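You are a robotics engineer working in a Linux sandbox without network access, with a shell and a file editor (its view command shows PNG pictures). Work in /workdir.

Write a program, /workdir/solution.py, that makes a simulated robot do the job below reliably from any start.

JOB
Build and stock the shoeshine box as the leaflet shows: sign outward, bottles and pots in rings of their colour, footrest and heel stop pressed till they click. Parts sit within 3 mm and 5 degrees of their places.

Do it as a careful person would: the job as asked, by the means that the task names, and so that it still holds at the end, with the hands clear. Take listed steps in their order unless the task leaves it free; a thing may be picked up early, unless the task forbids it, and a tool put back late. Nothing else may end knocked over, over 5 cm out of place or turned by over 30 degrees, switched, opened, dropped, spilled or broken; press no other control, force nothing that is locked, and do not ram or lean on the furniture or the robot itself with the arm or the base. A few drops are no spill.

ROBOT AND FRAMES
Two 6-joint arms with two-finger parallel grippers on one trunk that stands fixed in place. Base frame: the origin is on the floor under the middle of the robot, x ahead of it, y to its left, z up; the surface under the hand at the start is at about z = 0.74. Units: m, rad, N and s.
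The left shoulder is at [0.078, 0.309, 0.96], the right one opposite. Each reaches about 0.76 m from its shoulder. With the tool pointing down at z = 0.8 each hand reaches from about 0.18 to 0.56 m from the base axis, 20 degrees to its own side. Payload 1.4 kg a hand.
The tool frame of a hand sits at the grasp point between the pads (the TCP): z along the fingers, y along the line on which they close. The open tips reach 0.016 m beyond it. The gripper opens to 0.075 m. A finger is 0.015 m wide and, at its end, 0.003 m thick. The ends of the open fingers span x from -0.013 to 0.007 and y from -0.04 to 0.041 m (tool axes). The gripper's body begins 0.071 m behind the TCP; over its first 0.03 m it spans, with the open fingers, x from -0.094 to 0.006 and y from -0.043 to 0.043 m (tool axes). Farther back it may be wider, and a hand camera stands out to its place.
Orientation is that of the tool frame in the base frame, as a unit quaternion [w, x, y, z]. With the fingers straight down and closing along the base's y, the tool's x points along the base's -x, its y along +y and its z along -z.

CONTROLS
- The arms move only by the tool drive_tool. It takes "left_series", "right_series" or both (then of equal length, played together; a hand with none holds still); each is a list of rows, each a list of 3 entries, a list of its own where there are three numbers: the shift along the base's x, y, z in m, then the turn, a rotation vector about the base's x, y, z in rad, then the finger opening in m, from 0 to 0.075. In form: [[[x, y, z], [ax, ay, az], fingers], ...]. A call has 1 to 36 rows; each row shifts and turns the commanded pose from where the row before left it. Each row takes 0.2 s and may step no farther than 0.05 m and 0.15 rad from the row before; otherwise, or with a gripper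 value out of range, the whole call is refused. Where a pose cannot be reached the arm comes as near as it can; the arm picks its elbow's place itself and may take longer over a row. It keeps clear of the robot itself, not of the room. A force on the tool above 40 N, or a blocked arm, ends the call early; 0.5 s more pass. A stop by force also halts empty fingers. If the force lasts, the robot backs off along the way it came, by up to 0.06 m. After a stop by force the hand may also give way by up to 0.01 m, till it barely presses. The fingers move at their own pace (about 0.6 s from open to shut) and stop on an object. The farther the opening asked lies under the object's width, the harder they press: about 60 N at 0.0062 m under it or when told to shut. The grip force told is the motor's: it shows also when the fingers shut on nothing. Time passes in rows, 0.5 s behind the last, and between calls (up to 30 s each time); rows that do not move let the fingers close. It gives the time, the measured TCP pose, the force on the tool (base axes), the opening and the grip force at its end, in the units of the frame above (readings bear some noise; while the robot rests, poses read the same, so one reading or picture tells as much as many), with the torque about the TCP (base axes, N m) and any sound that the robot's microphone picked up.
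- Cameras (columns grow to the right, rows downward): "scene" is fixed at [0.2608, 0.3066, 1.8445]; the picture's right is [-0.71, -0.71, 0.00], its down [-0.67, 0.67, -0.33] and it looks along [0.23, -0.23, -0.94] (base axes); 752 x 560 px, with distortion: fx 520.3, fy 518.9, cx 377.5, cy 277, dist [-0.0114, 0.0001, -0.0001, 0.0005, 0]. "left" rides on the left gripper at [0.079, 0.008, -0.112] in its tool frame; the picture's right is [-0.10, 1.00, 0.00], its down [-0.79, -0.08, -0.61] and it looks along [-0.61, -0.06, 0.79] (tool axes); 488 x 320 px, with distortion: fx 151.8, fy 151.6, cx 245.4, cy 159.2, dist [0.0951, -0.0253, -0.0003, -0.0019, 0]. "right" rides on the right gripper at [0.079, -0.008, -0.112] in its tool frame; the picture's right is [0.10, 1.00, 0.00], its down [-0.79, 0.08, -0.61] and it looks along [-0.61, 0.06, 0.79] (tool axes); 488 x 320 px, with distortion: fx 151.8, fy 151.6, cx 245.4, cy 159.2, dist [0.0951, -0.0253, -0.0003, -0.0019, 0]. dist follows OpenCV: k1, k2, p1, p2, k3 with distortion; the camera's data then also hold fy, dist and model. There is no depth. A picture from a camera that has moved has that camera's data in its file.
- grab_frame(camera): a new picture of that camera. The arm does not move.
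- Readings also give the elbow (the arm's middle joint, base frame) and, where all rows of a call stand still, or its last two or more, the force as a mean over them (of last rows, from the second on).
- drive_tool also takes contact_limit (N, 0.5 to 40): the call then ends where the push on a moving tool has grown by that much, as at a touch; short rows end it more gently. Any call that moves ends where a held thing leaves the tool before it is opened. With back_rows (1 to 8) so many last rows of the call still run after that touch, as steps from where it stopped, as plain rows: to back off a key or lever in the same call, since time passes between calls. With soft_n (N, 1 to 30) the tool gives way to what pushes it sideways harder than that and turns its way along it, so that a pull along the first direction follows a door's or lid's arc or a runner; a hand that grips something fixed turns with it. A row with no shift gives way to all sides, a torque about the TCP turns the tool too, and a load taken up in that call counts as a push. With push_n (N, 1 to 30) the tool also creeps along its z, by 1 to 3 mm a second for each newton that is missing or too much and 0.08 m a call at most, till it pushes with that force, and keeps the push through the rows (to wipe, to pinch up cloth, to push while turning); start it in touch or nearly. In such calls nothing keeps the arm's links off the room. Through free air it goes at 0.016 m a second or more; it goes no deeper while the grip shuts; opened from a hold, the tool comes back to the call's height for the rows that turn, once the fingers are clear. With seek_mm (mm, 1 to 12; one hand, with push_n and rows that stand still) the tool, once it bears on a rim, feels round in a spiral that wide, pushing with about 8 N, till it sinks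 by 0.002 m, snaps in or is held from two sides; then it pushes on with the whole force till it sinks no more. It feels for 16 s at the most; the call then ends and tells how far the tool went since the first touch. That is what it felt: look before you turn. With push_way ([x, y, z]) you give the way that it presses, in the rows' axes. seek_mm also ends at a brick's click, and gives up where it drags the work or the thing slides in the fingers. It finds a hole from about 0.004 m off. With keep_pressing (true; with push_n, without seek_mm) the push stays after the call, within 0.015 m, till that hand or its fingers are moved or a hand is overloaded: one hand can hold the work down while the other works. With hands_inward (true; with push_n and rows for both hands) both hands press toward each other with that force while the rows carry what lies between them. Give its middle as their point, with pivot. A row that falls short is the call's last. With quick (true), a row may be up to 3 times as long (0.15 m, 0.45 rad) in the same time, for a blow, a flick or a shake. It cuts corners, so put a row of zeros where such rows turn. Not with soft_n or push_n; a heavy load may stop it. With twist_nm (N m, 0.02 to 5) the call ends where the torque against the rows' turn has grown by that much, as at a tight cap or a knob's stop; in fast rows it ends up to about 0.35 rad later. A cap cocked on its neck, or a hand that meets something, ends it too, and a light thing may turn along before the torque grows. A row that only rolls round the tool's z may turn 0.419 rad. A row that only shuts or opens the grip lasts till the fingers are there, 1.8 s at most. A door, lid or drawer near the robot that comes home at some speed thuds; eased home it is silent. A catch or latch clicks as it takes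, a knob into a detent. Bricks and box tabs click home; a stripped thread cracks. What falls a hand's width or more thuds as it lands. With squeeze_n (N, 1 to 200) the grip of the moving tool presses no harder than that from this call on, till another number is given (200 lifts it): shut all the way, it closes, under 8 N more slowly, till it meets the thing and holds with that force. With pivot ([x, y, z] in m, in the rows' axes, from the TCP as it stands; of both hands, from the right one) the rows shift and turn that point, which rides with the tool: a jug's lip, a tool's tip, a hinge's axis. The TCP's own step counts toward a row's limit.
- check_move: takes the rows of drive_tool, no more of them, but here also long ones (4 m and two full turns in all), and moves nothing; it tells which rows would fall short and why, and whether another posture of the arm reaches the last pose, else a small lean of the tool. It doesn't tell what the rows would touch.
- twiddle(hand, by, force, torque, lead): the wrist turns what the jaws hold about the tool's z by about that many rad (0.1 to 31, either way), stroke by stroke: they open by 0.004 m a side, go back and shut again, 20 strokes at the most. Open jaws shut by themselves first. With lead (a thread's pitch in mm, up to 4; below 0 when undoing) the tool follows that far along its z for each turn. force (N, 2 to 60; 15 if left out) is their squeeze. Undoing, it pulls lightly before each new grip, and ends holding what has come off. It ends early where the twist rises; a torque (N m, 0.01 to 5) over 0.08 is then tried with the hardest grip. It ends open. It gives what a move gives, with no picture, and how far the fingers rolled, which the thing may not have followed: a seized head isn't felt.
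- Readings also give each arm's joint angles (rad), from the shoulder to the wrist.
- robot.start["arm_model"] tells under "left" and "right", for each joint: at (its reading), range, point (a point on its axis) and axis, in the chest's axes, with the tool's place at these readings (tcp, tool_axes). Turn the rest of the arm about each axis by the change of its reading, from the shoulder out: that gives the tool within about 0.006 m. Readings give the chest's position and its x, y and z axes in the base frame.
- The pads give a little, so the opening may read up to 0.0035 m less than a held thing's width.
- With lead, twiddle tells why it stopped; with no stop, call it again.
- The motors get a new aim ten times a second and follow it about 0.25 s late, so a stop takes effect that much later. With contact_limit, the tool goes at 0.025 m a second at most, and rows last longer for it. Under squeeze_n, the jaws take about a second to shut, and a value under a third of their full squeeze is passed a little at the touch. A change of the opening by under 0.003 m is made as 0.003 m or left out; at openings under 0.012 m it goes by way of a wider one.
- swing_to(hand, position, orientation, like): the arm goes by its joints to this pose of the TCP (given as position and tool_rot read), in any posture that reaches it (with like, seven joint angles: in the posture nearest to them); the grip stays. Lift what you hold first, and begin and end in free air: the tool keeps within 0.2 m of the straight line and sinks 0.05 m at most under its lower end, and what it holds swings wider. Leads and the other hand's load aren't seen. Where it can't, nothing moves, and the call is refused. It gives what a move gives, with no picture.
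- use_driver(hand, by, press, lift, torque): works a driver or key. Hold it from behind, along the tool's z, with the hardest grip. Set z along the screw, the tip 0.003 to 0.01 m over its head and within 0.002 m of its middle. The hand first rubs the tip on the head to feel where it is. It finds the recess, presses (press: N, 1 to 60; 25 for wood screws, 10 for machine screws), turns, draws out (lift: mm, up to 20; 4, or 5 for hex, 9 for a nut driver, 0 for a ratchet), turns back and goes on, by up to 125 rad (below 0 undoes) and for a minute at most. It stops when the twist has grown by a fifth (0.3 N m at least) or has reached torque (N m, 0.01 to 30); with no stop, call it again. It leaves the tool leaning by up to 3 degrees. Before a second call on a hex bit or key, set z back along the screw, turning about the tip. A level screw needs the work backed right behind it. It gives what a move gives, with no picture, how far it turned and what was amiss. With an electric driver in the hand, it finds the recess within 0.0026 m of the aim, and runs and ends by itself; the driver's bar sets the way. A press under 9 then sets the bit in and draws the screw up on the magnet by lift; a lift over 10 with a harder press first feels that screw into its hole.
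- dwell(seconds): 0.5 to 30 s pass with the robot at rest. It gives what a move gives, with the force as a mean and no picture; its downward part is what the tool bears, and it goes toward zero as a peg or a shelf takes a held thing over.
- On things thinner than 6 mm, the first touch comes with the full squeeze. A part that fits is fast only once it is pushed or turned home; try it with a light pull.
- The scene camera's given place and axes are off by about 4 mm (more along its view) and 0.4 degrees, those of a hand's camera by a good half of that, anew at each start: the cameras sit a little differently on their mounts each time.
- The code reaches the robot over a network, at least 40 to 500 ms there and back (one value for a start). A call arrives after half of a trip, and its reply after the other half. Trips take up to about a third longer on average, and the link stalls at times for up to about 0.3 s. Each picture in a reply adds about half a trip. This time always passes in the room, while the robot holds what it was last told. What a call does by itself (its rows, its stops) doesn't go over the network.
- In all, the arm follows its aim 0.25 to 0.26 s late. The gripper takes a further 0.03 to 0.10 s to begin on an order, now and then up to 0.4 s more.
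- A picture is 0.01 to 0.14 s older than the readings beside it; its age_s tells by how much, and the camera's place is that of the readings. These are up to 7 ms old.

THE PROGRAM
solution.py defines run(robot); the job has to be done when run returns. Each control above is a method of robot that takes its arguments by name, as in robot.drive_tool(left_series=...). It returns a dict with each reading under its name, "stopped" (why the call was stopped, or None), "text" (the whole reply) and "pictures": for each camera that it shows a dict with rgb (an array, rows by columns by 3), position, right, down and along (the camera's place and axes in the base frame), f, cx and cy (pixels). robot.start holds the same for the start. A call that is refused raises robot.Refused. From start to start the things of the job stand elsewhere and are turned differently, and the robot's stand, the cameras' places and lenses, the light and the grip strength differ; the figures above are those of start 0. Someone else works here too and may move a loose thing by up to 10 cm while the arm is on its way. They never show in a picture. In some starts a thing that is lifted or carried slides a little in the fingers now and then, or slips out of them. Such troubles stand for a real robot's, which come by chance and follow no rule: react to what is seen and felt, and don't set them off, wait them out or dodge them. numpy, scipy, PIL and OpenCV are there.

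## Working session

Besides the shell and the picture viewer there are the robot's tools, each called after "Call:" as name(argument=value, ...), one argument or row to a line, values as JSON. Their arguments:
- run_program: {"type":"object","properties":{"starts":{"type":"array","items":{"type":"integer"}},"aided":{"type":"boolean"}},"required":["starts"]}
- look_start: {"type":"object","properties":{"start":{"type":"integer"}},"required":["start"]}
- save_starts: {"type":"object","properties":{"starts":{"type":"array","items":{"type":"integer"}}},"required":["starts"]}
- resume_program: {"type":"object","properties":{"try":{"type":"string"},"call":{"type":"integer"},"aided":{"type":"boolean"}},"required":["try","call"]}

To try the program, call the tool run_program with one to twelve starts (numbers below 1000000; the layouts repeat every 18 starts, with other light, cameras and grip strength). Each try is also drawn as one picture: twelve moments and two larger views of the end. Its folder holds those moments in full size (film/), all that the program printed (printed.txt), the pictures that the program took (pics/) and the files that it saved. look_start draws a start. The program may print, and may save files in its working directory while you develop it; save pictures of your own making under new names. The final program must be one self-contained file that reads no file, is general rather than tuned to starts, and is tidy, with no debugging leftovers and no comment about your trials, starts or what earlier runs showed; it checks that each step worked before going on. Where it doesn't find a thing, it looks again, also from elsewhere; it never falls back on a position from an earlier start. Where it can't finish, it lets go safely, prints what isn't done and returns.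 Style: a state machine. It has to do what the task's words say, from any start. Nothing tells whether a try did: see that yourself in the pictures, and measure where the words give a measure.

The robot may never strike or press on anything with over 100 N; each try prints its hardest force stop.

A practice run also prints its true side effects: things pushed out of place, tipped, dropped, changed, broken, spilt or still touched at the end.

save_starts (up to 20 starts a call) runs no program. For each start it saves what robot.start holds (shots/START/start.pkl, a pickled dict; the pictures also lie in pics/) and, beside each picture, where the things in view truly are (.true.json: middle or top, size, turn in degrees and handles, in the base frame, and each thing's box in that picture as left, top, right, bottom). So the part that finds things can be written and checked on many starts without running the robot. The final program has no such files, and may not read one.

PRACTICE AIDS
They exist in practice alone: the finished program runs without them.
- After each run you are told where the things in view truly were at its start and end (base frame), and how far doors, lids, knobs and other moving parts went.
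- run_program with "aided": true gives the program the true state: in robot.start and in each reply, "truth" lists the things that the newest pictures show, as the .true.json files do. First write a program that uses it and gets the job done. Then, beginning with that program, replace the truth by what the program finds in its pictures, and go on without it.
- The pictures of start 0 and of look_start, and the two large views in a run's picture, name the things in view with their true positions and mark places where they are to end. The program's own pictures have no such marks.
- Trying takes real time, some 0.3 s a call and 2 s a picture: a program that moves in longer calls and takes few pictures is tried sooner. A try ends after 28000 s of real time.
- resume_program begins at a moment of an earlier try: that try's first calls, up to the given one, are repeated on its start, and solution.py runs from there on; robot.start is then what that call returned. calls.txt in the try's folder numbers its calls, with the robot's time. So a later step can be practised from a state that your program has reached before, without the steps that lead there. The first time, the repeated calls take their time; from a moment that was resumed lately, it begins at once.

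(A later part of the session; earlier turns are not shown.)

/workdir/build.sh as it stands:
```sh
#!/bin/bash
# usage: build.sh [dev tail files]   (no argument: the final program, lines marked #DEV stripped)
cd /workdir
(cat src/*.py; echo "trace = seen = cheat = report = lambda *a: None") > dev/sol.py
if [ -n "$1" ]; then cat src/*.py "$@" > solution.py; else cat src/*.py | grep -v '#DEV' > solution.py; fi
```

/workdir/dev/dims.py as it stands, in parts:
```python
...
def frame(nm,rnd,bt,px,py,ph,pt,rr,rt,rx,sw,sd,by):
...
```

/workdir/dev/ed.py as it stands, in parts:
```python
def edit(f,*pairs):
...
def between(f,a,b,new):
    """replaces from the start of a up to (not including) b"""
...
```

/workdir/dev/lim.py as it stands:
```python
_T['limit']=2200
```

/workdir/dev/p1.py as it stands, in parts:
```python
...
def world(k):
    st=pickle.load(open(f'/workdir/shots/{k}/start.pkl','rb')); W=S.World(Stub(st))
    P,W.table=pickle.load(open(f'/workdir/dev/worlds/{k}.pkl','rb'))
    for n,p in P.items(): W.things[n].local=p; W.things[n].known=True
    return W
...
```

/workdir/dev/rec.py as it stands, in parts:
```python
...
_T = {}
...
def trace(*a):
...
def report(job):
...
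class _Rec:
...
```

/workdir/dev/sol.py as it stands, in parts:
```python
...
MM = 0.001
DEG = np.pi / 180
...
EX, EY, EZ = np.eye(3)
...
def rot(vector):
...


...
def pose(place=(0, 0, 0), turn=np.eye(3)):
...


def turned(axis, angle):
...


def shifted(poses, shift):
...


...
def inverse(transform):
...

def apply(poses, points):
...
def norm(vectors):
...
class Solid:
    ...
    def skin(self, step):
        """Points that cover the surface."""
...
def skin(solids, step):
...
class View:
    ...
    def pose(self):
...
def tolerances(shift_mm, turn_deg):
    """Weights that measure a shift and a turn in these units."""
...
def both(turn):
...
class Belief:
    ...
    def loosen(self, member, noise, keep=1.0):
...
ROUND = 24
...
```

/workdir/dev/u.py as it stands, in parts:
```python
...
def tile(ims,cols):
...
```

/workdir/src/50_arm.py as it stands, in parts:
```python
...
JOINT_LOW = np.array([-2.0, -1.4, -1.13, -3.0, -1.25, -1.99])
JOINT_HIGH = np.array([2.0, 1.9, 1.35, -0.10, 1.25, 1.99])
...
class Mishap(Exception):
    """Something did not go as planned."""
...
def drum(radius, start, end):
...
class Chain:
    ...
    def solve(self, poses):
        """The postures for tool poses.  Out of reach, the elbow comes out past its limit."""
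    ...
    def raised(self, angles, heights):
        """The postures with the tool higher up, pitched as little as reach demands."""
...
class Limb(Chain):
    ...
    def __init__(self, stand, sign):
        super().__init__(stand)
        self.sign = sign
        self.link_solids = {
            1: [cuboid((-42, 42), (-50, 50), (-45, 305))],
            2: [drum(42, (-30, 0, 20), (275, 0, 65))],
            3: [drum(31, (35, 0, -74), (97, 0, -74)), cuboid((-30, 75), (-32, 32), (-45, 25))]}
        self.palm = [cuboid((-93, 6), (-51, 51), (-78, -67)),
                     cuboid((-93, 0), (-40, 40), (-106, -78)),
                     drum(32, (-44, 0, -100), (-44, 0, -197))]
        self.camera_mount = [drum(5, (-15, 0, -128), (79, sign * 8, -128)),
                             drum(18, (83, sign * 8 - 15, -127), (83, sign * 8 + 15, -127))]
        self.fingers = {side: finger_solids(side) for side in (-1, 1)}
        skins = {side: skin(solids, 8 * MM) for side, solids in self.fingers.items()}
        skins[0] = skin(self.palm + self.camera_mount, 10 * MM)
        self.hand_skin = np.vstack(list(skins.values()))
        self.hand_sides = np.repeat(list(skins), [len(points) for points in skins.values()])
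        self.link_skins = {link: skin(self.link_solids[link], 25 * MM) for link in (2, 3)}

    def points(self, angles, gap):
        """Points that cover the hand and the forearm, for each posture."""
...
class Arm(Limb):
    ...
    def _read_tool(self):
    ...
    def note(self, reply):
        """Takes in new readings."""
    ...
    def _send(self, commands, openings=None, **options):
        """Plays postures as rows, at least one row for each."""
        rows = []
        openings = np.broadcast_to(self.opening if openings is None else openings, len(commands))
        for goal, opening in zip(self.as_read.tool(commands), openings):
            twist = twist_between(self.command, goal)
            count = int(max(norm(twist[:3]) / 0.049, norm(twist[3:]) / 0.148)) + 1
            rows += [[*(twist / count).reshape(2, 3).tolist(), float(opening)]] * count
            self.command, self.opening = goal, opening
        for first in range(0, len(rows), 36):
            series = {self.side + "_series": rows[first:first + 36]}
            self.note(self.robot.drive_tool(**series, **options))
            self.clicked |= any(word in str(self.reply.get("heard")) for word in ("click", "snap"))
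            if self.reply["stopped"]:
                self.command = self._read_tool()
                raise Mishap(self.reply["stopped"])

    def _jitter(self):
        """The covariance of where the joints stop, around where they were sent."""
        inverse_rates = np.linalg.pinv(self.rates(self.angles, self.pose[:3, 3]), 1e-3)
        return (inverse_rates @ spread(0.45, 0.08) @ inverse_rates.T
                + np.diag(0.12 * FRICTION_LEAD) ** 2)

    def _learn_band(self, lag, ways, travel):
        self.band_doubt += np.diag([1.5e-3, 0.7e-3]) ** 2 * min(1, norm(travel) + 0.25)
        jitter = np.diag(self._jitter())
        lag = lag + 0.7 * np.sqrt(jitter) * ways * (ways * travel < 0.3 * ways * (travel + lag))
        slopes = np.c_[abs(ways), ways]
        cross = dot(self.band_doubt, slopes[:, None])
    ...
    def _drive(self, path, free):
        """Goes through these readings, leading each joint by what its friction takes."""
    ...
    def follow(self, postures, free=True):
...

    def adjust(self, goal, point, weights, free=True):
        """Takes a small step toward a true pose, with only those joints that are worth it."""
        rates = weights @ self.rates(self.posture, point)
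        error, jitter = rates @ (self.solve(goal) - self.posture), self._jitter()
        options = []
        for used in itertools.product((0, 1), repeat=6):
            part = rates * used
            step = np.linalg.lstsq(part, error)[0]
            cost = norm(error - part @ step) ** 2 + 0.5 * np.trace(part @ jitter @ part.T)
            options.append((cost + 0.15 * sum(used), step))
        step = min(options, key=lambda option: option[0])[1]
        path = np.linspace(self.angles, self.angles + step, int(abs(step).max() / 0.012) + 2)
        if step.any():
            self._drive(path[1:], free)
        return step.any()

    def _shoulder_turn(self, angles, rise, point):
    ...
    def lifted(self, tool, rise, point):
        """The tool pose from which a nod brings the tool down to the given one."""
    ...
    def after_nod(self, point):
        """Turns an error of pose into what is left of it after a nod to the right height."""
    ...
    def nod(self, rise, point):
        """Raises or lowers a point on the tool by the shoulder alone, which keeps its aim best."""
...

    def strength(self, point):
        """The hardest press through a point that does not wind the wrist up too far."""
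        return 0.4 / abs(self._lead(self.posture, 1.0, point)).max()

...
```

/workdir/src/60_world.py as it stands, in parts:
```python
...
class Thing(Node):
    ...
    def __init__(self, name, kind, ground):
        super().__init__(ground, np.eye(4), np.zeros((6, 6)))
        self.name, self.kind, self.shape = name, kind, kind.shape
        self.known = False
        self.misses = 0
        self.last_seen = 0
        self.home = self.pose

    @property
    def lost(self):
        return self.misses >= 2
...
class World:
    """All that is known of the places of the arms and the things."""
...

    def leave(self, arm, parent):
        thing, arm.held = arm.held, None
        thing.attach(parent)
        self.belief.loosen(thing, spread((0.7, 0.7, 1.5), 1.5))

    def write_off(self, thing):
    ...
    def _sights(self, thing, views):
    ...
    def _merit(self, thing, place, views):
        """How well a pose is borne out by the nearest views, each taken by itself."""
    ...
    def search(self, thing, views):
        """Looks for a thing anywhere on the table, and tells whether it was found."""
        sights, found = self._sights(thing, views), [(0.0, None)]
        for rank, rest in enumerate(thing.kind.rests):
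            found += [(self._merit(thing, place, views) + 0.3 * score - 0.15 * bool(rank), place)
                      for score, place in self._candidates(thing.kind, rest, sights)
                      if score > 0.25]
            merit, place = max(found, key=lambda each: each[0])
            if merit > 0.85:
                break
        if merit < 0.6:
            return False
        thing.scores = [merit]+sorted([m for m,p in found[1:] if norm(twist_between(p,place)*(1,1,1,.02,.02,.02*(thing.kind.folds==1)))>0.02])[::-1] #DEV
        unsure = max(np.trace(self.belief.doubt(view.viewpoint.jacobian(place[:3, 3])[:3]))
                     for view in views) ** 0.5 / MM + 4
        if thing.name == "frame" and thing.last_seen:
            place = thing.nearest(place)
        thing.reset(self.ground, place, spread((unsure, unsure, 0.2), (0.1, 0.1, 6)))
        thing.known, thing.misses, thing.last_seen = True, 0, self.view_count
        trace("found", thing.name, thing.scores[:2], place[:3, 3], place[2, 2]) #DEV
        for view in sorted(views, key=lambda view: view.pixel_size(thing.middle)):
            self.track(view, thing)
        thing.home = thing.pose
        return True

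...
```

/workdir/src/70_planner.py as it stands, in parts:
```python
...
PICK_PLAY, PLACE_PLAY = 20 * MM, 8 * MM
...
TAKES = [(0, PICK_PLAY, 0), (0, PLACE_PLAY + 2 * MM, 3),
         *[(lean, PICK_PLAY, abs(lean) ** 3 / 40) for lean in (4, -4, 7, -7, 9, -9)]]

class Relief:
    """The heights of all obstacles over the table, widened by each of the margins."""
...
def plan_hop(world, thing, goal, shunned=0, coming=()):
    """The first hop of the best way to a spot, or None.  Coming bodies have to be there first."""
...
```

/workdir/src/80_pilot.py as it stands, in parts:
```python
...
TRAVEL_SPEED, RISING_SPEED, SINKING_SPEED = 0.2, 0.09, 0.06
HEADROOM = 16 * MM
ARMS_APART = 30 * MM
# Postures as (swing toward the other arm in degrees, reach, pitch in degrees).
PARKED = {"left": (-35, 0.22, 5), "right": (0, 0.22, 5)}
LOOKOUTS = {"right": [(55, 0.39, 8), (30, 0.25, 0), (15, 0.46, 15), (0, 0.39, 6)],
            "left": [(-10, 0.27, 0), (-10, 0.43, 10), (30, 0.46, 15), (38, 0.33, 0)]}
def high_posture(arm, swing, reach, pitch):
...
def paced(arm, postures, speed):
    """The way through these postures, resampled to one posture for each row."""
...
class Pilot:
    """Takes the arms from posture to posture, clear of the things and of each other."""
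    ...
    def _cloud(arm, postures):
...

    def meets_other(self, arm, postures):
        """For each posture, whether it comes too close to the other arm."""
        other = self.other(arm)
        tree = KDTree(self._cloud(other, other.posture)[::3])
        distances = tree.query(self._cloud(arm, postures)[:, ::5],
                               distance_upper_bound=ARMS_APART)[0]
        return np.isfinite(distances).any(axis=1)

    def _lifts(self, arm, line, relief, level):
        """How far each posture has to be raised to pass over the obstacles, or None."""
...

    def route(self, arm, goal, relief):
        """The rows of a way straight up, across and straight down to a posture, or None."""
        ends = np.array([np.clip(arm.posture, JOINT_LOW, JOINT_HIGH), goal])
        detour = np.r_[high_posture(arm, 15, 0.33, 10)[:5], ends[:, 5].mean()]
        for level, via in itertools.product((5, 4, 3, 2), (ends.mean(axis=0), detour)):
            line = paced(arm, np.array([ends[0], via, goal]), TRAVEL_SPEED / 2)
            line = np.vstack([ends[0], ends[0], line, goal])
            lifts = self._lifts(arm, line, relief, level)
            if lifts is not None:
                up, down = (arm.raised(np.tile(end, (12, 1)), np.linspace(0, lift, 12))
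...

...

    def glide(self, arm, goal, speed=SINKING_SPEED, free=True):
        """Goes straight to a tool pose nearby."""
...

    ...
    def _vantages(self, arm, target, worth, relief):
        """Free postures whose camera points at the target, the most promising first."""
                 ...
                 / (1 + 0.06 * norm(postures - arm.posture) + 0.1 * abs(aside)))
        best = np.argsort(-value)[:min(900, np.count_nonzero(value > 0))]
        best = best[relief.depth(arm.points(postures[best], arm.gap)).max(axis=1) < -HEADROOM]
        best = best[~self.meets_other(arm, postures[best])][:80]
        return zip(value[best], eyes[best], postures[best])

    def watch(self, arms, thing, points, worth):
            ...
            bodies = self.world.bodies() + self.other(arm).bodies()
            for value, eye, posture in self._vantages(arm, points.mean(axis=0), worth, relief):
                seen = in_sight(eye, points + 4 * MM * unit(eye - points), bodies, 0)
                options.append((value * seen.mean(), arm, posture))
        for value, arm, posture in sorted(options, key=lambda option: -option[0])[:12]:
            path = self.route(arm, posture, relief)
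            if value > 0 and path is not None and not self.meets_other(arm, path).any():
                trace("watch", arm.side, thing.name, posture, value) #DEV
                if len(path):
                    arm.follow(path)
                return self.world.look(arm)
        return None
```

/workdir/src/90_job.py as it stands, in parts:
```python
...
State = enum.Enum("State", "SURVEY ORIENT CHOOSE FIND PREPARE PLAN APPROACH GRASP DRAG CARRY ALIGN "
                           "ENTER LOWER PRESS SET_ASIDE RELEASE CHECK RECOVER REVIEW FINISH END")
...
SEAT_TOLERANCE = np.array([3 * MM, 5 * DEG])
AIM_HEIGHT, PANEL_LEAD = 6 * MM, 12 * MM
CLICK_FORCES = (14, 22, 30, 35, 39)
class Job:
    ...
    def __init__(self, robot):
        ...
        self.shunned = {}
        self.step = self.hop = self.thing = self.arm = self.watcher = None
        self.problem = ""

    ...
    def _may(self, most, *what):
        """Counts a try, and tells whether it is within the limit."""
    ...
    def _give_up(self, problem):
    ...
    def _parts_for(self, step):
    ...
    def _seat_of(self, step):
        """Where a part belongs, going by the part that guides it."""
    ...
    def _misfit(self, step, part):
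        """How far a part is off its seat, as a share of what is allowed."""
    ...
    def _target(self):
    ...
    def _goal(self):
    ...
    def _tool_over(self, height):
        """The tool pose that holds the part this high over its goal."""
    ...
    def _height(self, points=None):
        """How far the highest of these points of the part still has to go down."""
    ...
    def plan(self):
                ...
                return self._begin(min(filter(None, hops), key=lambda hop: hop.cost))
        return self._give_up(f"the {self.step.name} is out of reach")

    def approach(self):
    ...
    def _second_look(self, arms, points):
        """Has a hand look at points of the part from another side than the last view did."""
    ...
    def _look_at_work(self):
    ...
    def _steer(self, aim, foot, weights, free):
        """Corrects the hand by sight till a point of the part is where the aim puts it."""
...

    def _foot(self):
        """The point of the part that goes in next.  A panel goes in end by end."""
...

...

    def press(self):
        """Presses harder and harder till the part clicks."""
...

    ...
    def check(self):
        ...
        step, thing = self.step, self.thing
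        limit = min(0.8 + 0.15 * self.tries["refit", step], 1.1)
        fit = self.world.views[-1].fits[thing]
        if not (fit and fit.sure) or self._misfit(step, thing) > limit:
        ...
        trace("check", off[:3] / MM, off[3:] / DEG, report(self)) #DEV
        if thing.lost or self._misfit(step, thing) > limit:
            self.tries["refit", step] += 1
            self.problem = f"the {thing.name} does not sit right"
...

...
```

```bash
cd /workdir/dev && export OMP_NUM_THREADS=1 OPENBLAS_NUM_THREADS=1 && cp -r ../src /tmp/src_018 && cat > /tmp/e.py <<'E'
import sys; sys.path.insert(0,'/workdir/dev')
from ed import *
edit('src/50_arm.py',
('''        skins[0] = skin(self.palm + self.camera_mount, 10 * MM)
''','''        berths = [drum(23, (x, -40, -88), (x, 40, -88)) for x in (-88, 0)]
        skins[0] = skin(self.palm + self.camera_mount + berths, 10 * MM)
'''),
('''                raise Mishap(self.reply["stopped"])
''','''                raise Mishap(self.reply["stopped"])
            if "out of reach" in self.reply["text"]:
                self._reset_command()
                raise Mishap(f"the {self.side} arm fell short")

    def _reset_command(self):
        """Makes the commanded pose known again, by sending the arm to where it is."""
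        self.command = self._read_tool()
        position, orientation, like = (list(self.reply[f"{self.side}_{name}"])
                                       for name in ("position", "tool_rot", "joint angles"))
        self.note(self.robot.swing_to(hand=self.side, position=position, orientation=orientation,
                                      like=like))
'''),
('''    def adjust(self, goal, point, weights, free=True):
        """Takes a small step toward a true pose, with only those joints that are worth it."""
''','''    def _step(self, goal, point, weights):
        """A small step toward a true pose, with only those joints that are worth it."""
'''),
('''        step = min(options, key=lambda option: option[0])[1]
''','''        return min(options, key=lambda option: option[0])[1]

    def adjust(self, goal, point, weights, free=True):
        step = self._step(goal, point, weights)
'''),
('''    def strength(self''','''    def feel_down(self, start, swayed, depth, point, weights):
        """Nods slowly down from a pose near by, swaying to both sides to find an opening."""
        spot, share = apply(self.pose, point)[0], np.linspace(0, 1, 31)[1:, None]
        self._drive(self.angles + np.sqrt(share) * self._step(start, spot, weights)
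                    + share * self._shoulder_turn(self.posture, -depth, point)
                    + np.sin(5 * np.pi * share) * self._step(swayed, spot, weights), False)

    def strength(self'''))
edit('src/70_planner.py',
('''         *[(lean, PICK_PLAY, abs(lean) ** 3 / 40) for lean in (4, -4, 7, -7, 9, -9)]]''',
'''         *[(sign * lean, PICK_PLAY, lean ** 3 / 40) for lean in (4, 7, 9, 11, 13)
           for sign in (1, -1)]]'''))
edit('src/60_world.py',
('''        self.home = self.pose

''','''        self.home = self.pose
        self.hints = []

'''),
('''    def leave(self, arm''','''    def jolt(self, arm):
        """Takes in that a touch may have swung what the arm holds about the pads."""
        swing = np.r_[np.cross(EY, arm.held.local[:3, 3]), EY] * 2.5 * DEG
        self.belief.loosen(arm.held, np.outer(swing, swing))

    def leave(self, arm'''),
('''        """Looks for a thing anywhere on the table, and tells whether it was found."""
        sights, found = self._sights(thing, views), [(0.0, None)]
''','''        """Looks for a thing where it was headed and all over the table; tells if it was found."""
        sights, found = self._sights(thing, views), [(0.0, None)]
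        found += [(self._merit(thing, place, views) + 0.1, place) for place in thing.hints]
'''))
edit('src/80_pilot.py',
('''LOOKOUTS = {''','''TUCKED_UP = np.array([0, -0.3, -0.2, -1.1, 0, 0])
LOOKOUTS = {'''),
('''    def meets_other(self, arm, postures):
        """For each posture, whether it comes too close to the other arm."""
        other = self.other(arm)
        tree = KDTree(self._cloud(other, other.posture)[::3])
''','''    def meets_other(self, arm, postures, bay=None):
        """For each posture, whether it comes too close to the other arm, as it is or in a bay."""
        other = self.other(arm)
        tree = KDTree(self._cloud(other, other.posture if bay is None else bay)[::3])
'''),
('''        best = np.argsort(-value)[:min(900, np.count_nonzero(value > 0))]
        best = best[relief.depth(arm.points(postures[best], arm.gap)).max(axis=1) < -HEADROOM]
        best = best[~self.meets_other(arm, postures[best])][:80]
        return zip(value[best], eyes[best], postures[best])
''','''        order = np.argsort(-value)[:np.count_nonzero(value > 0)]
        for first in range(0, len(order), 400):
            best = order[first:first + 400]
            depth = relief.depth(arm.points(postures[best], arm.gap)).max(axis=1)
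            best = best[(depth < -HEADROOM) & ~self.meets_other(arm, postures[best])]
            yield from zip(value[best], eyes[best], postures[best])
'''),
('''            for value, eye, posture in self._vantages(arm, points.mean(axis=0), worth, relief):
''','''            vantages = self._vantages(arm, points.mean(axis=0), worth, relief)
            for value, eye, posture in itertools.islice(vantages, 80):
'''),
('''            path = self.route(arm, posture, relief)
            if value > 0 and path is not None and not self.meets_other(arm, path).any():
                trace("watch", arm.side, thing.name, posture, value) #DEV
                if len(path):
                    arm.follow(path)
''','''            path = self._route(arm, posture, relief, 3)
            if value > 0 and path is not None and not self.meets_other(arm, path)[2:].any():
                trace("watch", arm.side, thing.name, posture, value) #DEV
                arm.follow(path)
'''))
between('src/80_pilot.py','    def route(self','    def glide(','''    def _routes(self, arm, goal, relief):
        """Yields the rows of ways straight up, across and straight down to a posture."""
        start = np.clip(arm.posture, JOINT_LOW, JOINT_HIGH)
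        middle = (start + goal) / 2
        vias = (middle, np.r_[start[0], goal[1:]], np.r_[goal[0], start[1:]],
                np.r_[high_posture(arm, 15, 0.33, 10)[:5], middle[5]])
        for level, via in itertools.product((5, 4, 3, 2), vias):
            line = paced(arm, np.array([start, via, goal]), TRAVEL_SPEED / 2)
            line = np.vstack([start, start, line, goal])
            lifts = self._lifts(arm, line, relief, level)
            if lifts is not None:
                up, down = (arm.raised(np.tile(end, (12, 1)), np.linspace(0, lift, 12))
                            for end, lift in ((start, lifts[0]), (goal, lifts[-1])))
                yield np.vstack([start, paced(arm, up, RISING_SPEED),
                                 paced(arm, arm.raised(line, lifts), TRAVEL_SPEED),
                                 paced(arm, down[::-1], SINKING_SPEED)])

    def _route(self, arm, goal, relief, choices):
        """Of the first few ways, the one that meets the other arm least, or None."""
        return min(itertools.islice(self._routes(arm, goal, relief), choices), default=None,
                   key=lambda path: self.meets_other(arm, path).sum())

    def make_room(self, arm, postures):
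        other = self.other(arm)
        bays = (other.posture, high_posture(other, *PARKED[other.side]))
        self._withdraw(other, next((bay for bay in bays
                                    if not self.meets_other(arm, postures, bay).any()), TUCKED_UP))

    def travel(self, arm, goal, insist=True):
        path = self._route(arm, goal, Relief(self.world, arm.held), 1 if insist else 3)
        if path is None:
            raise Mishap(f"there is no free way for the {arm.side} arm")
        if insist:
            self.make_room(arm, path)
        arm.follow(path)

    def _withdraw(self, arm, bay):
        if norm(bay - arm.posture) > 0.1:
            self.travel(arm, bay, insist=False)

    def park(self, arm):
        self._withdraw(arm, high_posture(arm, *PARKED[arm.side]))

''')
edit('src/80_pilot.py',('''# Postures as (swing toward''','''TUCKED_UP = np.array([0, -0.3, -0.2, -1.1, 0, 0]) 
# Postures as (swing toward'''),('''TUCKED_UP = np.array([0, -0.3, -0.2, -1.1, 0, 0])
LOOK''','LOOK'),('0, 0]) \n','0, 0])\n'))
edit('src/90_job.py',
('AIM_HEIGHT, PANEL_LEAD = 6 * MM, 12 * MM','AIM_HEIGHT, PANEL_LEAD, SWAY = 6 * MM, 9 * MM, 3.2 * MM'),
('''        return self._give_up(f"the {self.step.name} is out of reach")
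''','''        self.problem = f"the {self.step.name} is out of reach"
        for part in self._parts_for(self.step):
            self.world.write_off(part)
        return State.CHOOSE if self._may(2, "reach", self.step) else State.FINISH
'''),
('''        self.watcher = None
        self.pilot.travel''','''        self.watcher, thing.hints = None, [target.pose]
        self.pilot.travel'''),
('''        limit = min(0.8 + 0.15 * self.tries["refit", step], 1.1)
''','''        limit = 0.8 + 0.15 * self.tries["refit", step]
'''),
('''        if thing.lost or self._misfit(step, thing) > limit:
            self.tries''','''        misfit = np.inf if thing.lost else self._misfit(step, thing)
        if misfit > 1.1 or misfit > limit and plan_hop(self.world, thing, self._seat_of(step)):
            self.tries'''))
between('src/90_job.py','    def _foot(self','    def press(self','''    def _feet(self):
        """The points of the part that go in one after the other.  A panel goes in end by end."""
        if "panel" not in self.thing.name:
            return [np.zeros(3)]
        eye = (inverse(self.thing.pose) @ self.arm.camera.pose)[:3, 3]
        near = np.sign(eye[0]) * self.thing.shape.corners[:, 0].max() * EX
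        return [near, -near]

    def _over_rim(self, foot, rise):
        """The tool pose from which a nod sets a foot on the rim, each try a little elsewhere."""
        count, lean = self.tries["landing", self.hop], 0.0
        shift = 0.8 * MM * np.sqrt(count) * rot(2.4 * count * EZ)[1]
        shift[2] = self._target().depth - MM
        if foot.any():
            shift[0], lean = -2.2 * MM * np.sign(foot[0]), PANEL_LEAD / (2 * self._feet()[0][0])
        landing = self._goal() @ pose(foot + shift) @ turned(EY, lean) @ pose(-foot)
        return self.arm.lifted(landing @ inverse(self.thing.local), rise,
                               apply(self.thing.local, foot)[0])

    def _weights(self, shifts, sweep):
        """Tolerances along the part's axes, and for how far a turn may sweep its far end."""
        length = np.ptp(self.thing.shape.corners[:, 0]) / MM
        yaw = 20 if self.thing.kind.folds == ROUND else min(sweep / length / DEG, sweep)
        return tolerances(shifts, (0.9, 0.8, yaw)) @ both(self.thing.pose[:3, :3].T)

    def align(self):
        """Lines the part up with its seat, just over the rim."""
        arm, thing, foot = self.arm, self.thing, self._feet()[0]
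        if self.frame.lost:
            self.problem = "the box has moved"
            return State.SET_ASIDE
        if not self.watcher and (thing.kind.folds < ROUND or self.tries["landing", self.hop]):
            helper, corners = self.pilot.other(arm), thing.shape.corners
            if self._second_look([helper], corners[corners[:, 2] < thing.shape.middle[2]]):
                self.watcher = helper
        weights = (self._weights((0.8, 0.6, 2), 2) if foot.any()
                   else self._weights((0.55, 0.55, 2.5), 1.2))
        self._steer(lambda: self._over_rim(foot, AIM_HEIGHT), foot,
                    weights @ arm.after_nod(apply(thing.pose, foot)[0]), free=True)
        return State.ENTER

    def _goes_in(self, foot):
        """Lets a foot of the part down a little, and tells whether it has passed the rim."""
        arm, thing, depth = self.arm, self.thing, self._target().depth
        point = apply(thing.local, foot)[0]
        if foot.any():
            swayed = thing.pose @ pose(-foot) @ turned(EZ, SWAY / (2 * foot[0])) @ pose(foot)
            arm.feel_down(self._over_rim(foot, 2.5 * MM), swayed @ inverse(thing.local), 8 * MM,
                          point, self._weights((0.7, 0.4, 0.7), 5))
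            self.world.jolt(arm)
        else:
            arm.nod(depth - self._height(foot) - 9 * MM, point)
        self._look_at_work()
        trace("entered", (depth - self._height(foot)) / MM, (depth - self._height(-foot)) / MM, report(self)) #DEV
        return depth - self._height(foot if foot.any() else None) > min(2.5 * MM, depth / 2)

    def enter(self):
        """Sets the part into its seat, or else lifts it off again."""
        if all(map(self._goes_in, self._feet())) and self._height() < self._target().depth - MM:
            return State.LOWER
        if not self._may(12, "landing", self.hop):
            self.problem = f"the {self.thing.name} would not go in"
            return State.SET_ASIDE
        rise = self._target().depth + AIM_HEIGHT - min(map(self._height, self._feet()))
        self.pilot.glide(self.arm, shifted(self.arm.pose, max(rise, AIM_HEIGHT) * EZ), 0.03, False)
        self.world.jolt(self.arm)
        self._look_at_work()
        return State.ALIGN

    def lower(self):
        """Slides the part down by a stage, having set it straight."""
        arm, origin, point = self.arm, np.zeros(3), self.thing.local[:3, 3]
        height = self._height(origin)
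        last = height < 7 * MM
        play = 3 if not self.hop.final else 0.7 if last else 1.5
        self._steer(lambda: arm.lifted(self._tool_over(height * (not last)), height * last, point),
                    origin, self._weights((play, play, 3), 3), free=False)
        if last:
            arm.nod(-max(self._height(), 0) - 2.5 * MM, point)
        else:
            self.pilot.glide(arm, self._tool_over(max(height - 40 * MM, 3 * MM)), 0.04, free=False)
        self._look_at_work()
        trace("seated", self._height() / MM, report(self)) #DEV
        if not last and height - self._height(origin) > 2.5 * MM:
            return State.LOWER
        if self.hop.final and self.step.clicks:
            return State.PRESS
        if self._height() < 2.5 * MM:
            return State.RELEASE
        if not self._may(2, "jam", self.hop, self.tries["carry", self.hop]):
            self.problem = f"the {self.thing.name} jams"
            near = self._height(origin) < (6 if self.hop.final else 15) * MM
            return State.RELEASE if near else State.CARRY
        arm.press(6, self.thing.middle)
        self.world.jolt(arm)
        self._look_at_work()
        trace("note jam", self._height() / MM) #DEV
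        return State.LOWER

''')
E
python3 /tmp/e.py && cd .. && cat > dev/resync.py <<'E'

def run(robot):
    _T['r'] = _Rec(robot); _T['f'] = open('trace.txt', 'w')
    w = World(robot); a = w.arms[0]; p = Pilot(w)
    def lag(t): print(t, np.round((a.as_read.solve(a.command) - a.angles) * 1e3))
    q = high_posture(a, -20, 0.3, 10)
    a.follow(paced(a, np.array([a.posture, q]), 0.2)); lag('before')
    try: a.follow(paced(a, np.array([a.posture, q + (0, 0, -0.3, 0.7, 0, 0)]), 0.2))
    except Exception as e: print(type(e), e, a.reply['text'][:200].replace('\n', '|'))
    lag('after'); print(a.angles)
    a.follow(paced(a, np.array([a.posture, q]), 0.2)); lag('back')
    a.follow(paced(a, np.array([a.posture, high_posture(a, 0, 0.25, 0)]), 0.2)); a.follow(paced(a, np.array([a.posture, q]), 0.2)); lag('again')
E
./build.sh dev/rec.py dev/resync.py && python3 -c "import solution"; cat dev/sm.py
```

```text
# compact summary of traces
import sys,re,glob
args=sys.argv[1:]; short='-s' in args; args=[a for a in args if a!='-s']
for run in [r.split('/')[-1] for a in args for r in sorted(glob.glob(f'/workdir/runs/{a}' if '_' in a else f'/workdir/runs/{a}_*'))]:
    out=[]
    for l in open(f'/workdir/runs/{run}/trace.txt'):
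        n,t,rest=l.rstrip('\n').split(' ',2); w=rest.split()
        if w[0]=='==':
            if w[1] in('FIND','SET_ASIDE','FINISH','PASS'): out.append(f'{w[1]}@{n}')
        elif w[0]=='hop': out.append(f'\n{n} {" ".join(rest.split("[")[0].split()[4:])}: {w[1][0].upper()}{"" if w[2]=="True" else "relay"}({float(w[3]):.0f},{float(w[-1]):.0f}d)')
        elif w[0]=='align': out.append('a') if not re.fullmatch('a+',out[-1]) else out.__setitem__(-1,out[-1]+'a')
        elif w[0]=='entered': out.append(f'e{float(w[1]):.0f}')
        elif w[0]=='seated': out.append(f's{float(w[1]):.0f}')
        elif w[0]=='watch': out.append('W')
        elif w[0]=='check':
            a,b=[sum(float(x)**2 for x in g.split())**.5 for g in re.findall(r'\[(.*?)\]',rest)[:2]]; out.append('c%.1f/%.0f'%(a,b)+(' t'+w[-1] if w[-2]=='tilt' and w[-1]!='0' else ''))
        elif w[0]=='press': out.append(f'P{w[1]}{"!"*(w[2]=="True")}')
        elif w[0]=='text' and ('stopped' in rest or 'snap' in rest): pass
        elif w[0]=='label' and not 0.05<float(w[1])<0.2 or w[0]=='survey' and w[1]=='[]' and float(w[2])>.93: pass
        elif w[0]=='note' and w[1]=='review': out.append('review %.2f'%max(map(float,re.findall(r'[\d.]+',rest))))
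        elif w[0] in('mishap','text','CHEAT','label','survey','note'): out.append(f'<{n} {re.sub("mishap |stopped in |text ","",rest.strip())[:60]}>')
    print('##',run,n,t,open(f'/workdir/runs/{run}/printed.txt').read().strip().replace('\n',' | ')[-230:])
    lines=' '.join(out).split('\n')
    if short: lines=[l for l in lines if re.search('<|@|relay|P[0-9]| t[3-9]| t[0-9][0-9]|c[3-9]|c2.[4-9]|c[0-9][0-9]|/[4-9]',l) or l.count(' e')>(4 if 'panel' in l else 2)]
    print('\n'.join(l[:330] for l in lines if l.strip()))
```

Call:
run_program(
  starts=[0],
  aided=true,
)

```text
start 0: the program ran to its end; ended at 14 s after 6 calls; force stops 0; side effects: none; picture: runs/019_start0/film.png
truly, at the start (base frame, m): box frame middle [0.447, 0.077, 0.811], turned -91.0 degrees; sign panel middle [0.505, 0.385, 0.765], turned -90.0 degrees; long panel middle [0.585, 0.385, 0.765], turned -90.0 degrees; end panel middle [0.545, 0.46, 0.765], turned -90.0 degrees; end panel middle [0.545, 0.31, 0.765], turned -90.0 degrees; brown dye bottle middle [0.271, -0.144, 0.787], turned 157.0 degrees; black dye bottle middle [0.331, -0.167, 0.787], turned -107.0 degrees; white dye bottle middle [0.302, -0.08, 0.787], turned -134.0 degrees; round dauber middle [0.652, -0.294, 0.788], turned -134.0 degrees; round dauber middle [0.704, -0.097, 0.788], turned -81.0 degrees; black cream pot middle [0.392, -0.232, 0.777], turned -29.0 degrees; red cream pot middle [0.473, -0.27, 0.777], turned 34.0 degrees; brown cream pot middle [0.537, -0.399, 0.777], turned 5.0 degrees; well deck middle [0.355, 0.385, 0.76], turned -90.0 degrees; buffing brush middle [0.293, -0.266, 0.755], turned -131.0 degrees; pillar middle [0.594, -0.008, 0.775], turned -72.0 degrees
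truly, at the end (base frame, m): box frame middle [0.447, 0.077, 0.811], turned -91.0 degrees; sign panel middle [0.505, 0.385, 0.765], turned -90.0 degrees; long panel middle [0.585, 0.385, 0.765], turned -90.0 degrees; end panel middle [0.545, 0.46, 0.765], turned -90.0 degrees; end panel middle [0.545, 0.31, 0.765], turned -90.0 degrees; brown dye bottle middle [0.271, -0.144, 0.787], turned 157.0 degrees; black dye bottle middle [0.331, -0.167, 0.787], turned -107.0 degrees; white dye bottle middle [0.302, -0.08, 0.787], turned -134.0 degrees; round dauber middle [0.652, -0.294, 0.788], turned -134.0 degrees; round dauber middle [0.704, -0.097, 0.788], turned -81.0 degrees; black cream pot middle [0.392, -0.232, 0.777], turned -29.0 degrees; red cream pot middle [0.473, -0.27, 0.777], turned 34.0 degrees; brown cream pot middle [0.537, -0.399, 0.777], turned 5.0 degrees; well deck middle [0.355, 0.385, 0.76], turned -90.0 degrees; buffing brush middle [0.293, -0.266, 0.755], turned -131.0 degrees; pillar middle [0.594, -0.008, 0.775], turned -72.0 degrees
before [-3. -9.  2. -4.  0.  5.]
<class '<run_path>.Mishap'> the left arm fell short time_s: 5.9|left_position: [0.2924, 0.3838, 1.0197]|left_tool_rot: [-0.015, -0.173, 0.985, 0.001]|left_wrist_force: [0.5, 0.3, 0.2]|left_moment: [0.03, 0.0, 0.01]|left_finger_gap: 0.075|left_grip_forc
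after [-1. -2.  1. -0. -0.  2.]
[ 0.34233251  0.10808594 -0.01189892 -0.06692002  0.0069093   0.00429668]
back [-0. -7.  4. -9.  2.  2.]
again [-4. -7.  6. -5. -2. -1.]
```

```bash
cd /workdir && ./build.sh dev/rec.py dev/lim.py
```

```text
(no output)
```

Call:
run_program(
  starts=[0,3,5,9,15],
  aided=true,
)

```text
start 0: the program ran to its end; ended at 2201 s after 1049 calls; force stops 0; side effects: none; picture: runs/020_start0/film.png
truly, at the start (base frame, m): box frame middle [0.447, 0.077, 0.811], turned -91.0 degrees; sign panel middle [0.505, 0.385, 0.765], turned -90.0 degrees; long panel middle [0.585, 0.385, 0.765], turned -90.0 degrees; end panel middle [0.545, 0.46, 0.765], turned -90.0 degrees; end panel middle [0.545, 0.31, 0.765], turned -90.0 degrees; brown dye bottle middle [0.271, -0.144, 0.787], turned 157.0 degrees; black dye bottle middle [0.331, -0.167, 0.787], turned -107.0 degrees; white dye bottle middle [0.302, -0.08, 0.787], turned -134.0 degrees; round dauber middle [0.652, -0.294, 0.788], turned -134.0 degrees; round dauber middle [0.704, -0.097, 0.788], turned -81.0 degrees; black cream pot middle [0.392, -0.232, 0.777], turned -29.0 degrees; red cream pot middle [0.473, -0.27, 0.777], turned 34.0 degrees; brown cream pot middle [0.537, -0.399, 0.777], turned 5.0 degrees; well deck middle [0.355, 0.385, 0.76], turned -90.0 degrees; buffing brush middle [0.293, -0.266, 0.755], turned -131.0 degrees; pillar middle [0.594, -0.008, 0.775], turned -72.0 degrees
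truly, at the end (base frame, m): box frame middle [0.446, 0.076, 0.811], turned -91.0 degrees; sign panel middle [0.377, 0.077, 0.773], turned -91.0 degrees; long panel middle [0.516, 0.076, 0.773], turned 89.0 degrees; end panel middle [0.444, -0.041, 0.773], turned 179.0 degrees; brown dye bottle middle [0.271, -0.144, 0.787], turned 157.0 degrees; black dye bottle middle [0.331, -0.167, 0.787], turned -107.0 degrees; white dye bottle middle [0.302, -0.08, 0.787], turned -134.0 degrees; round dauber middle [0.652, -0.294, 0.788], turned -134.0 degrees; round dauber middle [0.704, -0.097, 0.788], turned -81.0 degrees; black cream pot middle [0.392, -0.232, 0.777], turned -29.0 degrees; red cream pot middle [0.49, 0.076, 0.789], turned 22.0 degrees; brown cream pot middle [0.537, -0.399, 0.777], turned 5.0 degrees; well deck middle [0.446, 0.076, 0.798], turned -91.0 degrees; buffing brush middle [0.293, -0.266, 0.755], turned -131.0 degrees; pillar middle [0.594, -0.008, 0.775], turned -72.0 degrees; pillar middle [0.61, -0.148, 0.775], turned -150.0 degrees
^^^^^^^^^^^^^^^^^^^^^
  File "solution.py", line 1204, in follow
    self._drive(postures - self._offsets(postures), free)
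    ~~~~~~~~~~~^^^^^^^^^^^^^^^^^^^^^^^^^^^^^^^^^^^^^^^^^^
  File "solution.py", line 1198, in _drive
    self._send(np.vstack([self._neutral(start) + 0.7 * leads[0], self._neutral(path) + leads,
    ~~~~~~~~~~^^^^^^^^^^^^^^^^^^^^^^^^^^^^^^^^^^^^^^^^^^^^^^^^^^^^^^^^^^^^^^^^^^^^^^^^^^^^^^^
                          *[rest + leads[-1]] * 3, rest]))
                          ^^^^^^^^^^^^^^^^^^^^^^^^^^^^^^^^
  File "solution.py", line 1157, in _send
    self.note(self.robot.drive_tool(**series, **options))
              ~~~~~~~~~~~~~~~~~~~~~^^^^^^^^^^^^^^^^^^^^^
  File "solution.py", line 2731, in call
    if s.t > _T.get('limit', 2500): raise SystemError('dev time limit')
                                    ^^^^^^^^^^^^^^^^^^^^^^^^^^^^^^^^^^^
SystemError: dev time limit

calls 1049 real 2526 cpu 263

start 3: the program ran to its end; ended at 2200 s after 1197 calls; force stops 0; side effects: none; picture: runs/020_start3/film.png
truly, at the start (base frame, m): box frame middle [0.441, 0.057, 0.811], turned -88.0 degrees; sign panel middle [0.505, 0.385, 0.765], turned -90.0 degrees; long panel middle [0.585, 0.385, 0.765], turned -90.0 degrees; end panel middle [0.545, 0.46, 0.765], turned -90.0 degrees; end panel middle [0.545, 0.31, 0.765], turned -90.0 degrees; brown dye bottle middle [0.271, -0.213, 0.787], turned 166.0 degrees; black dye bottle middle [0.264, -0.316, 0.787], turned -80.0 degrees; white dye bottle middle [0.484, -0.263, 0.787], turned 19.0 degrees; round dauber middle [0.529, -0.124, 0.788], turned -137.0 degrees; round dauber middle [0.309, -0.141, 0.788], turned 25.0 degrees; black cream pot middle [0.332, -0.3, 0.777], turned -93.0 degrees; red cream pot middle [0.646, -0.197, 0.777], turned 150.0 degrees; brown cream pot middle [0.619,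 -0.039, 0.777], turned 103.0 degrees; well deck middle [0.355, 0.385, 0.76], turned -90.0 degrees; buffing brush middle [0.393, -0.234, 0.755], turned 83.0 degrees; pillar middle [0.785, -0.135, 0.775], turned 57.0 degrees
truly, at the end (base frame, m): box frame middle [0.412, 0.078, 0.811], turned -93.0 degrees; sign panel middle [0.342, 0.081, 0.773], turned -93.0 degrees; end panel middle [0.407, -0.039, 0.773], turned 177.0 degrees; brown dye bottle middle [0.37, 0.163, 0.799], turned -118.0 degrees; black dye bottle middle [0.367, 0.116, 0.799], turned 0.0 degrees; white dye bottle middle [0.365, 0.071, 0.799], turned 85.0 degrees; round dauber middle [0.529, -0.124, 0.788], turned -137.0 degrees; round dauber middle [0.362, 0.026, 0.8], turned 72.0 degrees; black cream pot middle [0.458, 0.138, 0.789], turned 56.0 degrees; red cream pot middle [0.456, 0.075, 0.789], turned 96.0 degrees; brown cream pot middle [0.452, 0.015, 0.789], turned -158.0 degrees; well deck middle [0.412, 0.078, 0.798], turned -93.0 degrees; buffing brush middle [0.393, -0.234, 0.755], turned 83.0 degrees; pillar middle [0.785, -0.135, 0.775], turned 57.0 degrees; pillar middle [0.617, 0.118, 0.775], turned -111.0 degrees; footrest middle [0.272, 0.111, 0.749], turned -90.0 degrees
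^^^^^^^^^^^^^^^^^^^^^
  File "solution.py", line 1204, in follow
    self._drive(postures - self._offsets(postures), free)
    ~~~~~~~~~~~^^^^^^^^^^^^^^^^^^^^^^^^^^^^^^^^^^^^^^^^^^
  File "solution.py", line 1198, in _drive
    self._send(np.vstack([self._neutral(start) + 0.7 * leads[0], self._neutral(path) + leads,
    ~~~~~~~~~~^^^^^^^^^^^^^^^^^^^^^^^^^^^^^^^^^^^^^^^^^^^^^^^^^^^^^^^^^^^^^^^^^^^^^^^^^^^^^^^
                          *[rest + leads[-1]] * 3, rest]))
                          ^^^^^^^^^^^^^^^^^^^^^^^^^^^^^^^^
  File "solution.py", line 1157, in _send
    self.note(self.robot.drive_tool(**series, **options))
              ~~~~~~~~~~~~~~~~~~~~~^^^^^^^^^^^^^^^^^^^^^
  File "solution.py", line 2731, in call
    if s.t > _T.get('limit', 2500): raise SystemError('dev time limit')
                                    ^^^^^^^^^^^^^^^^^^^^^^^^^^^^^^^^^^^
SystemError: dev time limit

calls 1197 real 2642 cpu 349

start 5: the program ran to its end; ended at 214 s after 91 calls; force stops 0; side effects: none; picture: runs/020_start5/film.png
truly, at the start (base frame, m): box frame middle [0.486, 0.185, 0.811], turned -84.0 degrees; sign panel middle [0.555, 0.485, 0.765], turned -90.0 degrees; long panel middle [0.635, 0.485, 0.765], turned -90.0 degrees; end panel middle [0.595, 0.56, 0.765], turned -90.0 degrees; end panel middle [0.595, 0.41, 0.765], turned -90.0 degrees; brown dye bottle middle [0.488, -0.174, 0.787], turned -83.0 degrees; black dye bottle middle [0.629, 0.023, 0.787], turned 47.0 degrees; white dye bottle middle [0.577, 0.007, 0.787], turned 90.0 degrees; round dauber middle [0.379, -0.026, 0.788], turned 107.0 degrees; round dauber middle [0.505, 0.006, 0.788], turned -64.0 degrees; black cream pot middle [0.652, -0.249, 0.777], turned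 15.0 degrees; red cream pot middle [0.425, -0.172, 0.777], turned 134.0 degrees; brown cream pot middle [0.419, -0.244, 0.777], turned 156.0 degrees; well deck middle [0.405, 0.485, 0.76], turned -90.0 degrees; buffing brush middle [0.524, -0.109, 0.755], turned -8.0 degrees; pillar middle [0.316, -0.006, 0.775], turned -107.0 degrees
truly, at the end (base frame, m): box frame middle [0.486, 0.185, 0.811], turned -84.0 degrees; sign panel middle [0.416, 0.179, 0.773], turned -84.0 degrees; long panel middle [0.635, 0.485, 0.765], turned -90.0 degrees; end panel middle [0.595, 0.56, 0.765], turned -90.0 degrees; end panel middle [0.595, 0.41, 0.765], turned -90.0 degrees; brown dye bottle middle [0.488, -0.174, 0.787], turned -83.0 degrees; black dye bottle middle [0.629, 0.023, 0.787], turned 47.0 degrees; white dye bottle middle [0.577, 0.007, 0.787], turned 90.0 degrees; round dauber middle [0.379, -0.026, 0.788], turned 107.0 degrees; round dauber middle [0.505, 0.006, 0.788], turned -64.0 degrees; black cream pot middle [0.652, -0.249, 0.777], turned 15.0 degrees; red cream pot middle [0.425, -0.172, 0.777], turned 134.0 degrees; brown cream pot middle [0.419, -0.244, 0.777], turned 156.0 degrees; well deck middle [0.405, 0.485, 0.76], turned -90.0 degrees; buffing brush middle [0.524, -0.109, 0.755], turned -8.0 degrees; pillar middle [0.316, -0.006, 0.775], turned -107.0 degrees
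Not done: long panel, end panel 1, end panel 2, deck, red pot, black pot, brown pot, brown bottle, black bottle, white bottle, dauber 1, dauber 2, brush, pillar 1, pillar 2, footrest, heel stop (the long panel is out of reach).
calls 91 real 282 cpu 70

start 9: the program ran to its end; ended at 1760 s after 1000 calls; force stops 0; side effects: none; picture: runs/020_start9/film.png
truly, at the start (base frame, m): box frame middle [0.454, 0.083, 0.811], turned 83.0 degrees; sign panel middle [0.455, 0.385, 0.765], turned -90.0 degrees; long panel middle [0.535, 0.385, 0.765], turned -90.0 degrees; end panel middle [0.495, 0.46, 0.765], turned -90.0 degrees; end panel middle [0.495, 0.31, 0.765], turned -90.0 degrees; brown dye bottle middle [0.323, -0.22, 0.787], turned 14.0 degrees; black dye bottle middle [0.258, -0.157, 0.787], turned 37.0 degrees; white dye bottle middle [0.3, -0.084, 0.787], turned 146.0 degrees; round dauber middle [0.228, -0.061, 0.788], turned -116.0 degrees; round dauber middle [0.502, -0.311, 0.788], turned 59.0 degrees; black cream pot middle [0.384, -0.28, 0.777], turned -113.0 degrees; red cream pot middle [0.469, -0.115, 0.777], turned 27.0 degrees; brown cream pot middle [0.676, -0.339, 0.777], turned 32.0 degrees; well deck middle [0.305, 0.385, 0.76], turned -90.0 degrees; buffing brush middle [0.306, -0.398, 0.755], turned -42.0 degrees; pillar middle [0.626, -0.214, 0.775], turned -80.0 degrees
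truly, at the end (base frame, m): box frame middle [0.433, 0.044, 0.811], turned 103.0 degrees; long panel middle [0.365, 0.029, 0.773], turned 103.0 degrees; end panel middle [0.46, -0.071, 0.773], turned -167.0 degrees; brown dye bottle middle [0.497, -0.025, 0.799], turned -4.0 degrees; black dye bottle middle [0.486, 0.021, 0.799], turned 44.0 degrees; white dye bottle middle [0.476, 0.065, 0.799], turned 141.0 degrees; round dauber middle [0.466, 0.107, 0.8], turned -49.0 degrees; round dauber middle [0.456, 0.144, 0.8], turned 142.0 degrees; black cream pot middle [0.405, -0.026, 0.789], turned -128.0 degrees; red cream pot middle [0.39, 0.034, 0.789], turned 7.0 degrees; brown cream pot middle [0.376, 0.094, 0.789], turned 87.0 degrees; well deck middle [0.433, 0.045, 0.798], turned 104.0 degrees; buffing brush middle [0.433, 0.042, 0.812], turned 103.0 degrees; pillar middle [0.414, 0.127, 0.837], turned -35.0 degrees; pillar middle [0.453, -0.038, 0.837], turned -106.0 degrees; footrest middle [0.433, 0.046, 0.881], turned 103.0 degrees
The box is built and stocked.
calls 1000 real 2123 cpu 312

start 15: the program ran to its end; ended at 2202 s after 1176 calls; force stops 0; side effects: sb deck is still touched; picture: runs/020_start15/film.png
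truly, at the start (base frame, m): box frame middle [0.554, 0.016, 0.811], turned 86.0 degrees; sign panel middle [0.505, 0.335, 0.765], turned -90.0 degrees; long panel middle [0.585, 0.335, 0.765], turned -90.0 degrees; end panel middle [0.545, 0.41, 0.765], turned -90.0 degrees; end panel middle [0.545, 0.26, 0.765], turned -90.0 degrees; brown dye bottle middle [0.299, -0.418, 0.787], turned 17.0 degrees; black dye bottle middle [0.257, -0.153, 0.787], turned 31.0 degrees; white dye bottle middle [0.428, -0.353, 0.787], turned -83.0 degrees; round dauber middle [0.394, -0.175, 0.788], turned -26.0 degrees; round dauber middle [0.224, 0.044, 0.788], turned -127.0 degrees; black cream pot middle [0.446, -0.46, 0.777], turned 47.0 degrees; red cream pot middle [0.672, -0.247, 0.777], turned -87.0 degrees; brown cream pot middle [0.3, -0.062, 0.777], turned 120.0 degrees; well deck middle [0.355, 0.335, 0.76], turned -90.0 degrees; buffing brush middle [0.344, -0.325, 0.755], turned -20.0 degrees; pillar middle [0.489, -0.157, 0.775], turned 177.0 degrees
truly, at the end (base frame, m): box frame middle [0.512, 0.022, 0.811], turned 96.0 degrees; sign panel middle [0.581, 0.03, 0.773], turned 96.0 degrees; long panel middle [0.442, 0.015, 0.773], turned 96.0 degrees; end panel middle [0.499, 0.139, 0.773], turned -174.0 degrees; end panel middle [0.525, -0.095, 0.773], turned 6.0 degrees; brown dye bottle middle [0.299, -0.418, 0.787], turned 17.0 degrees; black dye bottle middle [0.257, -0.153, 0.787], turned 31.0 degrees; white dye bottle middle [0.428, -0.353, 0.787], turned -83.0 degrees; round dauber middle [0.394, -0.175, 0.788], turned -26.0 degrees; round dauber middle [0.224, 0.044, 0.788], turned -127.0 degrees; black cream pot middle [0.446, -0.46, 0.777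], turned 47.0 degrees; red cream pot middle [0.672, -0.247, 0.777], turned -87.0 degrees; brown cream pot middle [0.3, -0.062, 0.777], turned 120.0 degrees; well deck middle [0.355, 0.335, 0.76], turned -91.0 degrees; buffing brush middle [0.344, -0.325, 0.755], turned -20.0 degrees; pillar middle [0.489, -0.157, 0.775], turned 177.0 degrees

    ~~~~~~~~~~^^^^^^
  File "solution.py", line 1204, in follow
    self._drive(postures - self._offsets(postures), free)
    ~~~~~~~~~~~^^^^^^^^^^^^^^^^^^^^^^^^^^^^^^^^^^^^^^^^^^
  File "solution.py", line 1198, in _drive
    self._send(np.vstack([self._neutral(start) + 0.7 * leads[0], self._neutral(path) + leads,
    ~~~~~~~~~~^^^^^^^^^^^^^^^^^^^^^^^^^^^^^^^^^^^^^^^^^^^^^^^^^^^^^^^^^^^^^^^^^^^^^^^^^^^^^^^
                          *[rest + leads[-1]] * 3, rest]))
                          ^^^^^^^^^^^^^^^^^^^^^^^^^^^^^^^^
  File "solution.py", line 1157, in _send
    self.note(self.robot.drive_tool(**series, **options))
              ~~~~~~~~~~~~~~~~~~~~~^^^^^^^^^^^^^^^^^^^^^
  File "solution.py", line 2731, in call
    if s.t > _T.get('limit', 2500): raise SystemError('dev time limit')
                                    ^^^^^^^^^^^^^^^^^^^^^^^^^^^^^^^^^^^
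SystemError: dev time limit

calls 1176 real 2461 cpu 306
```

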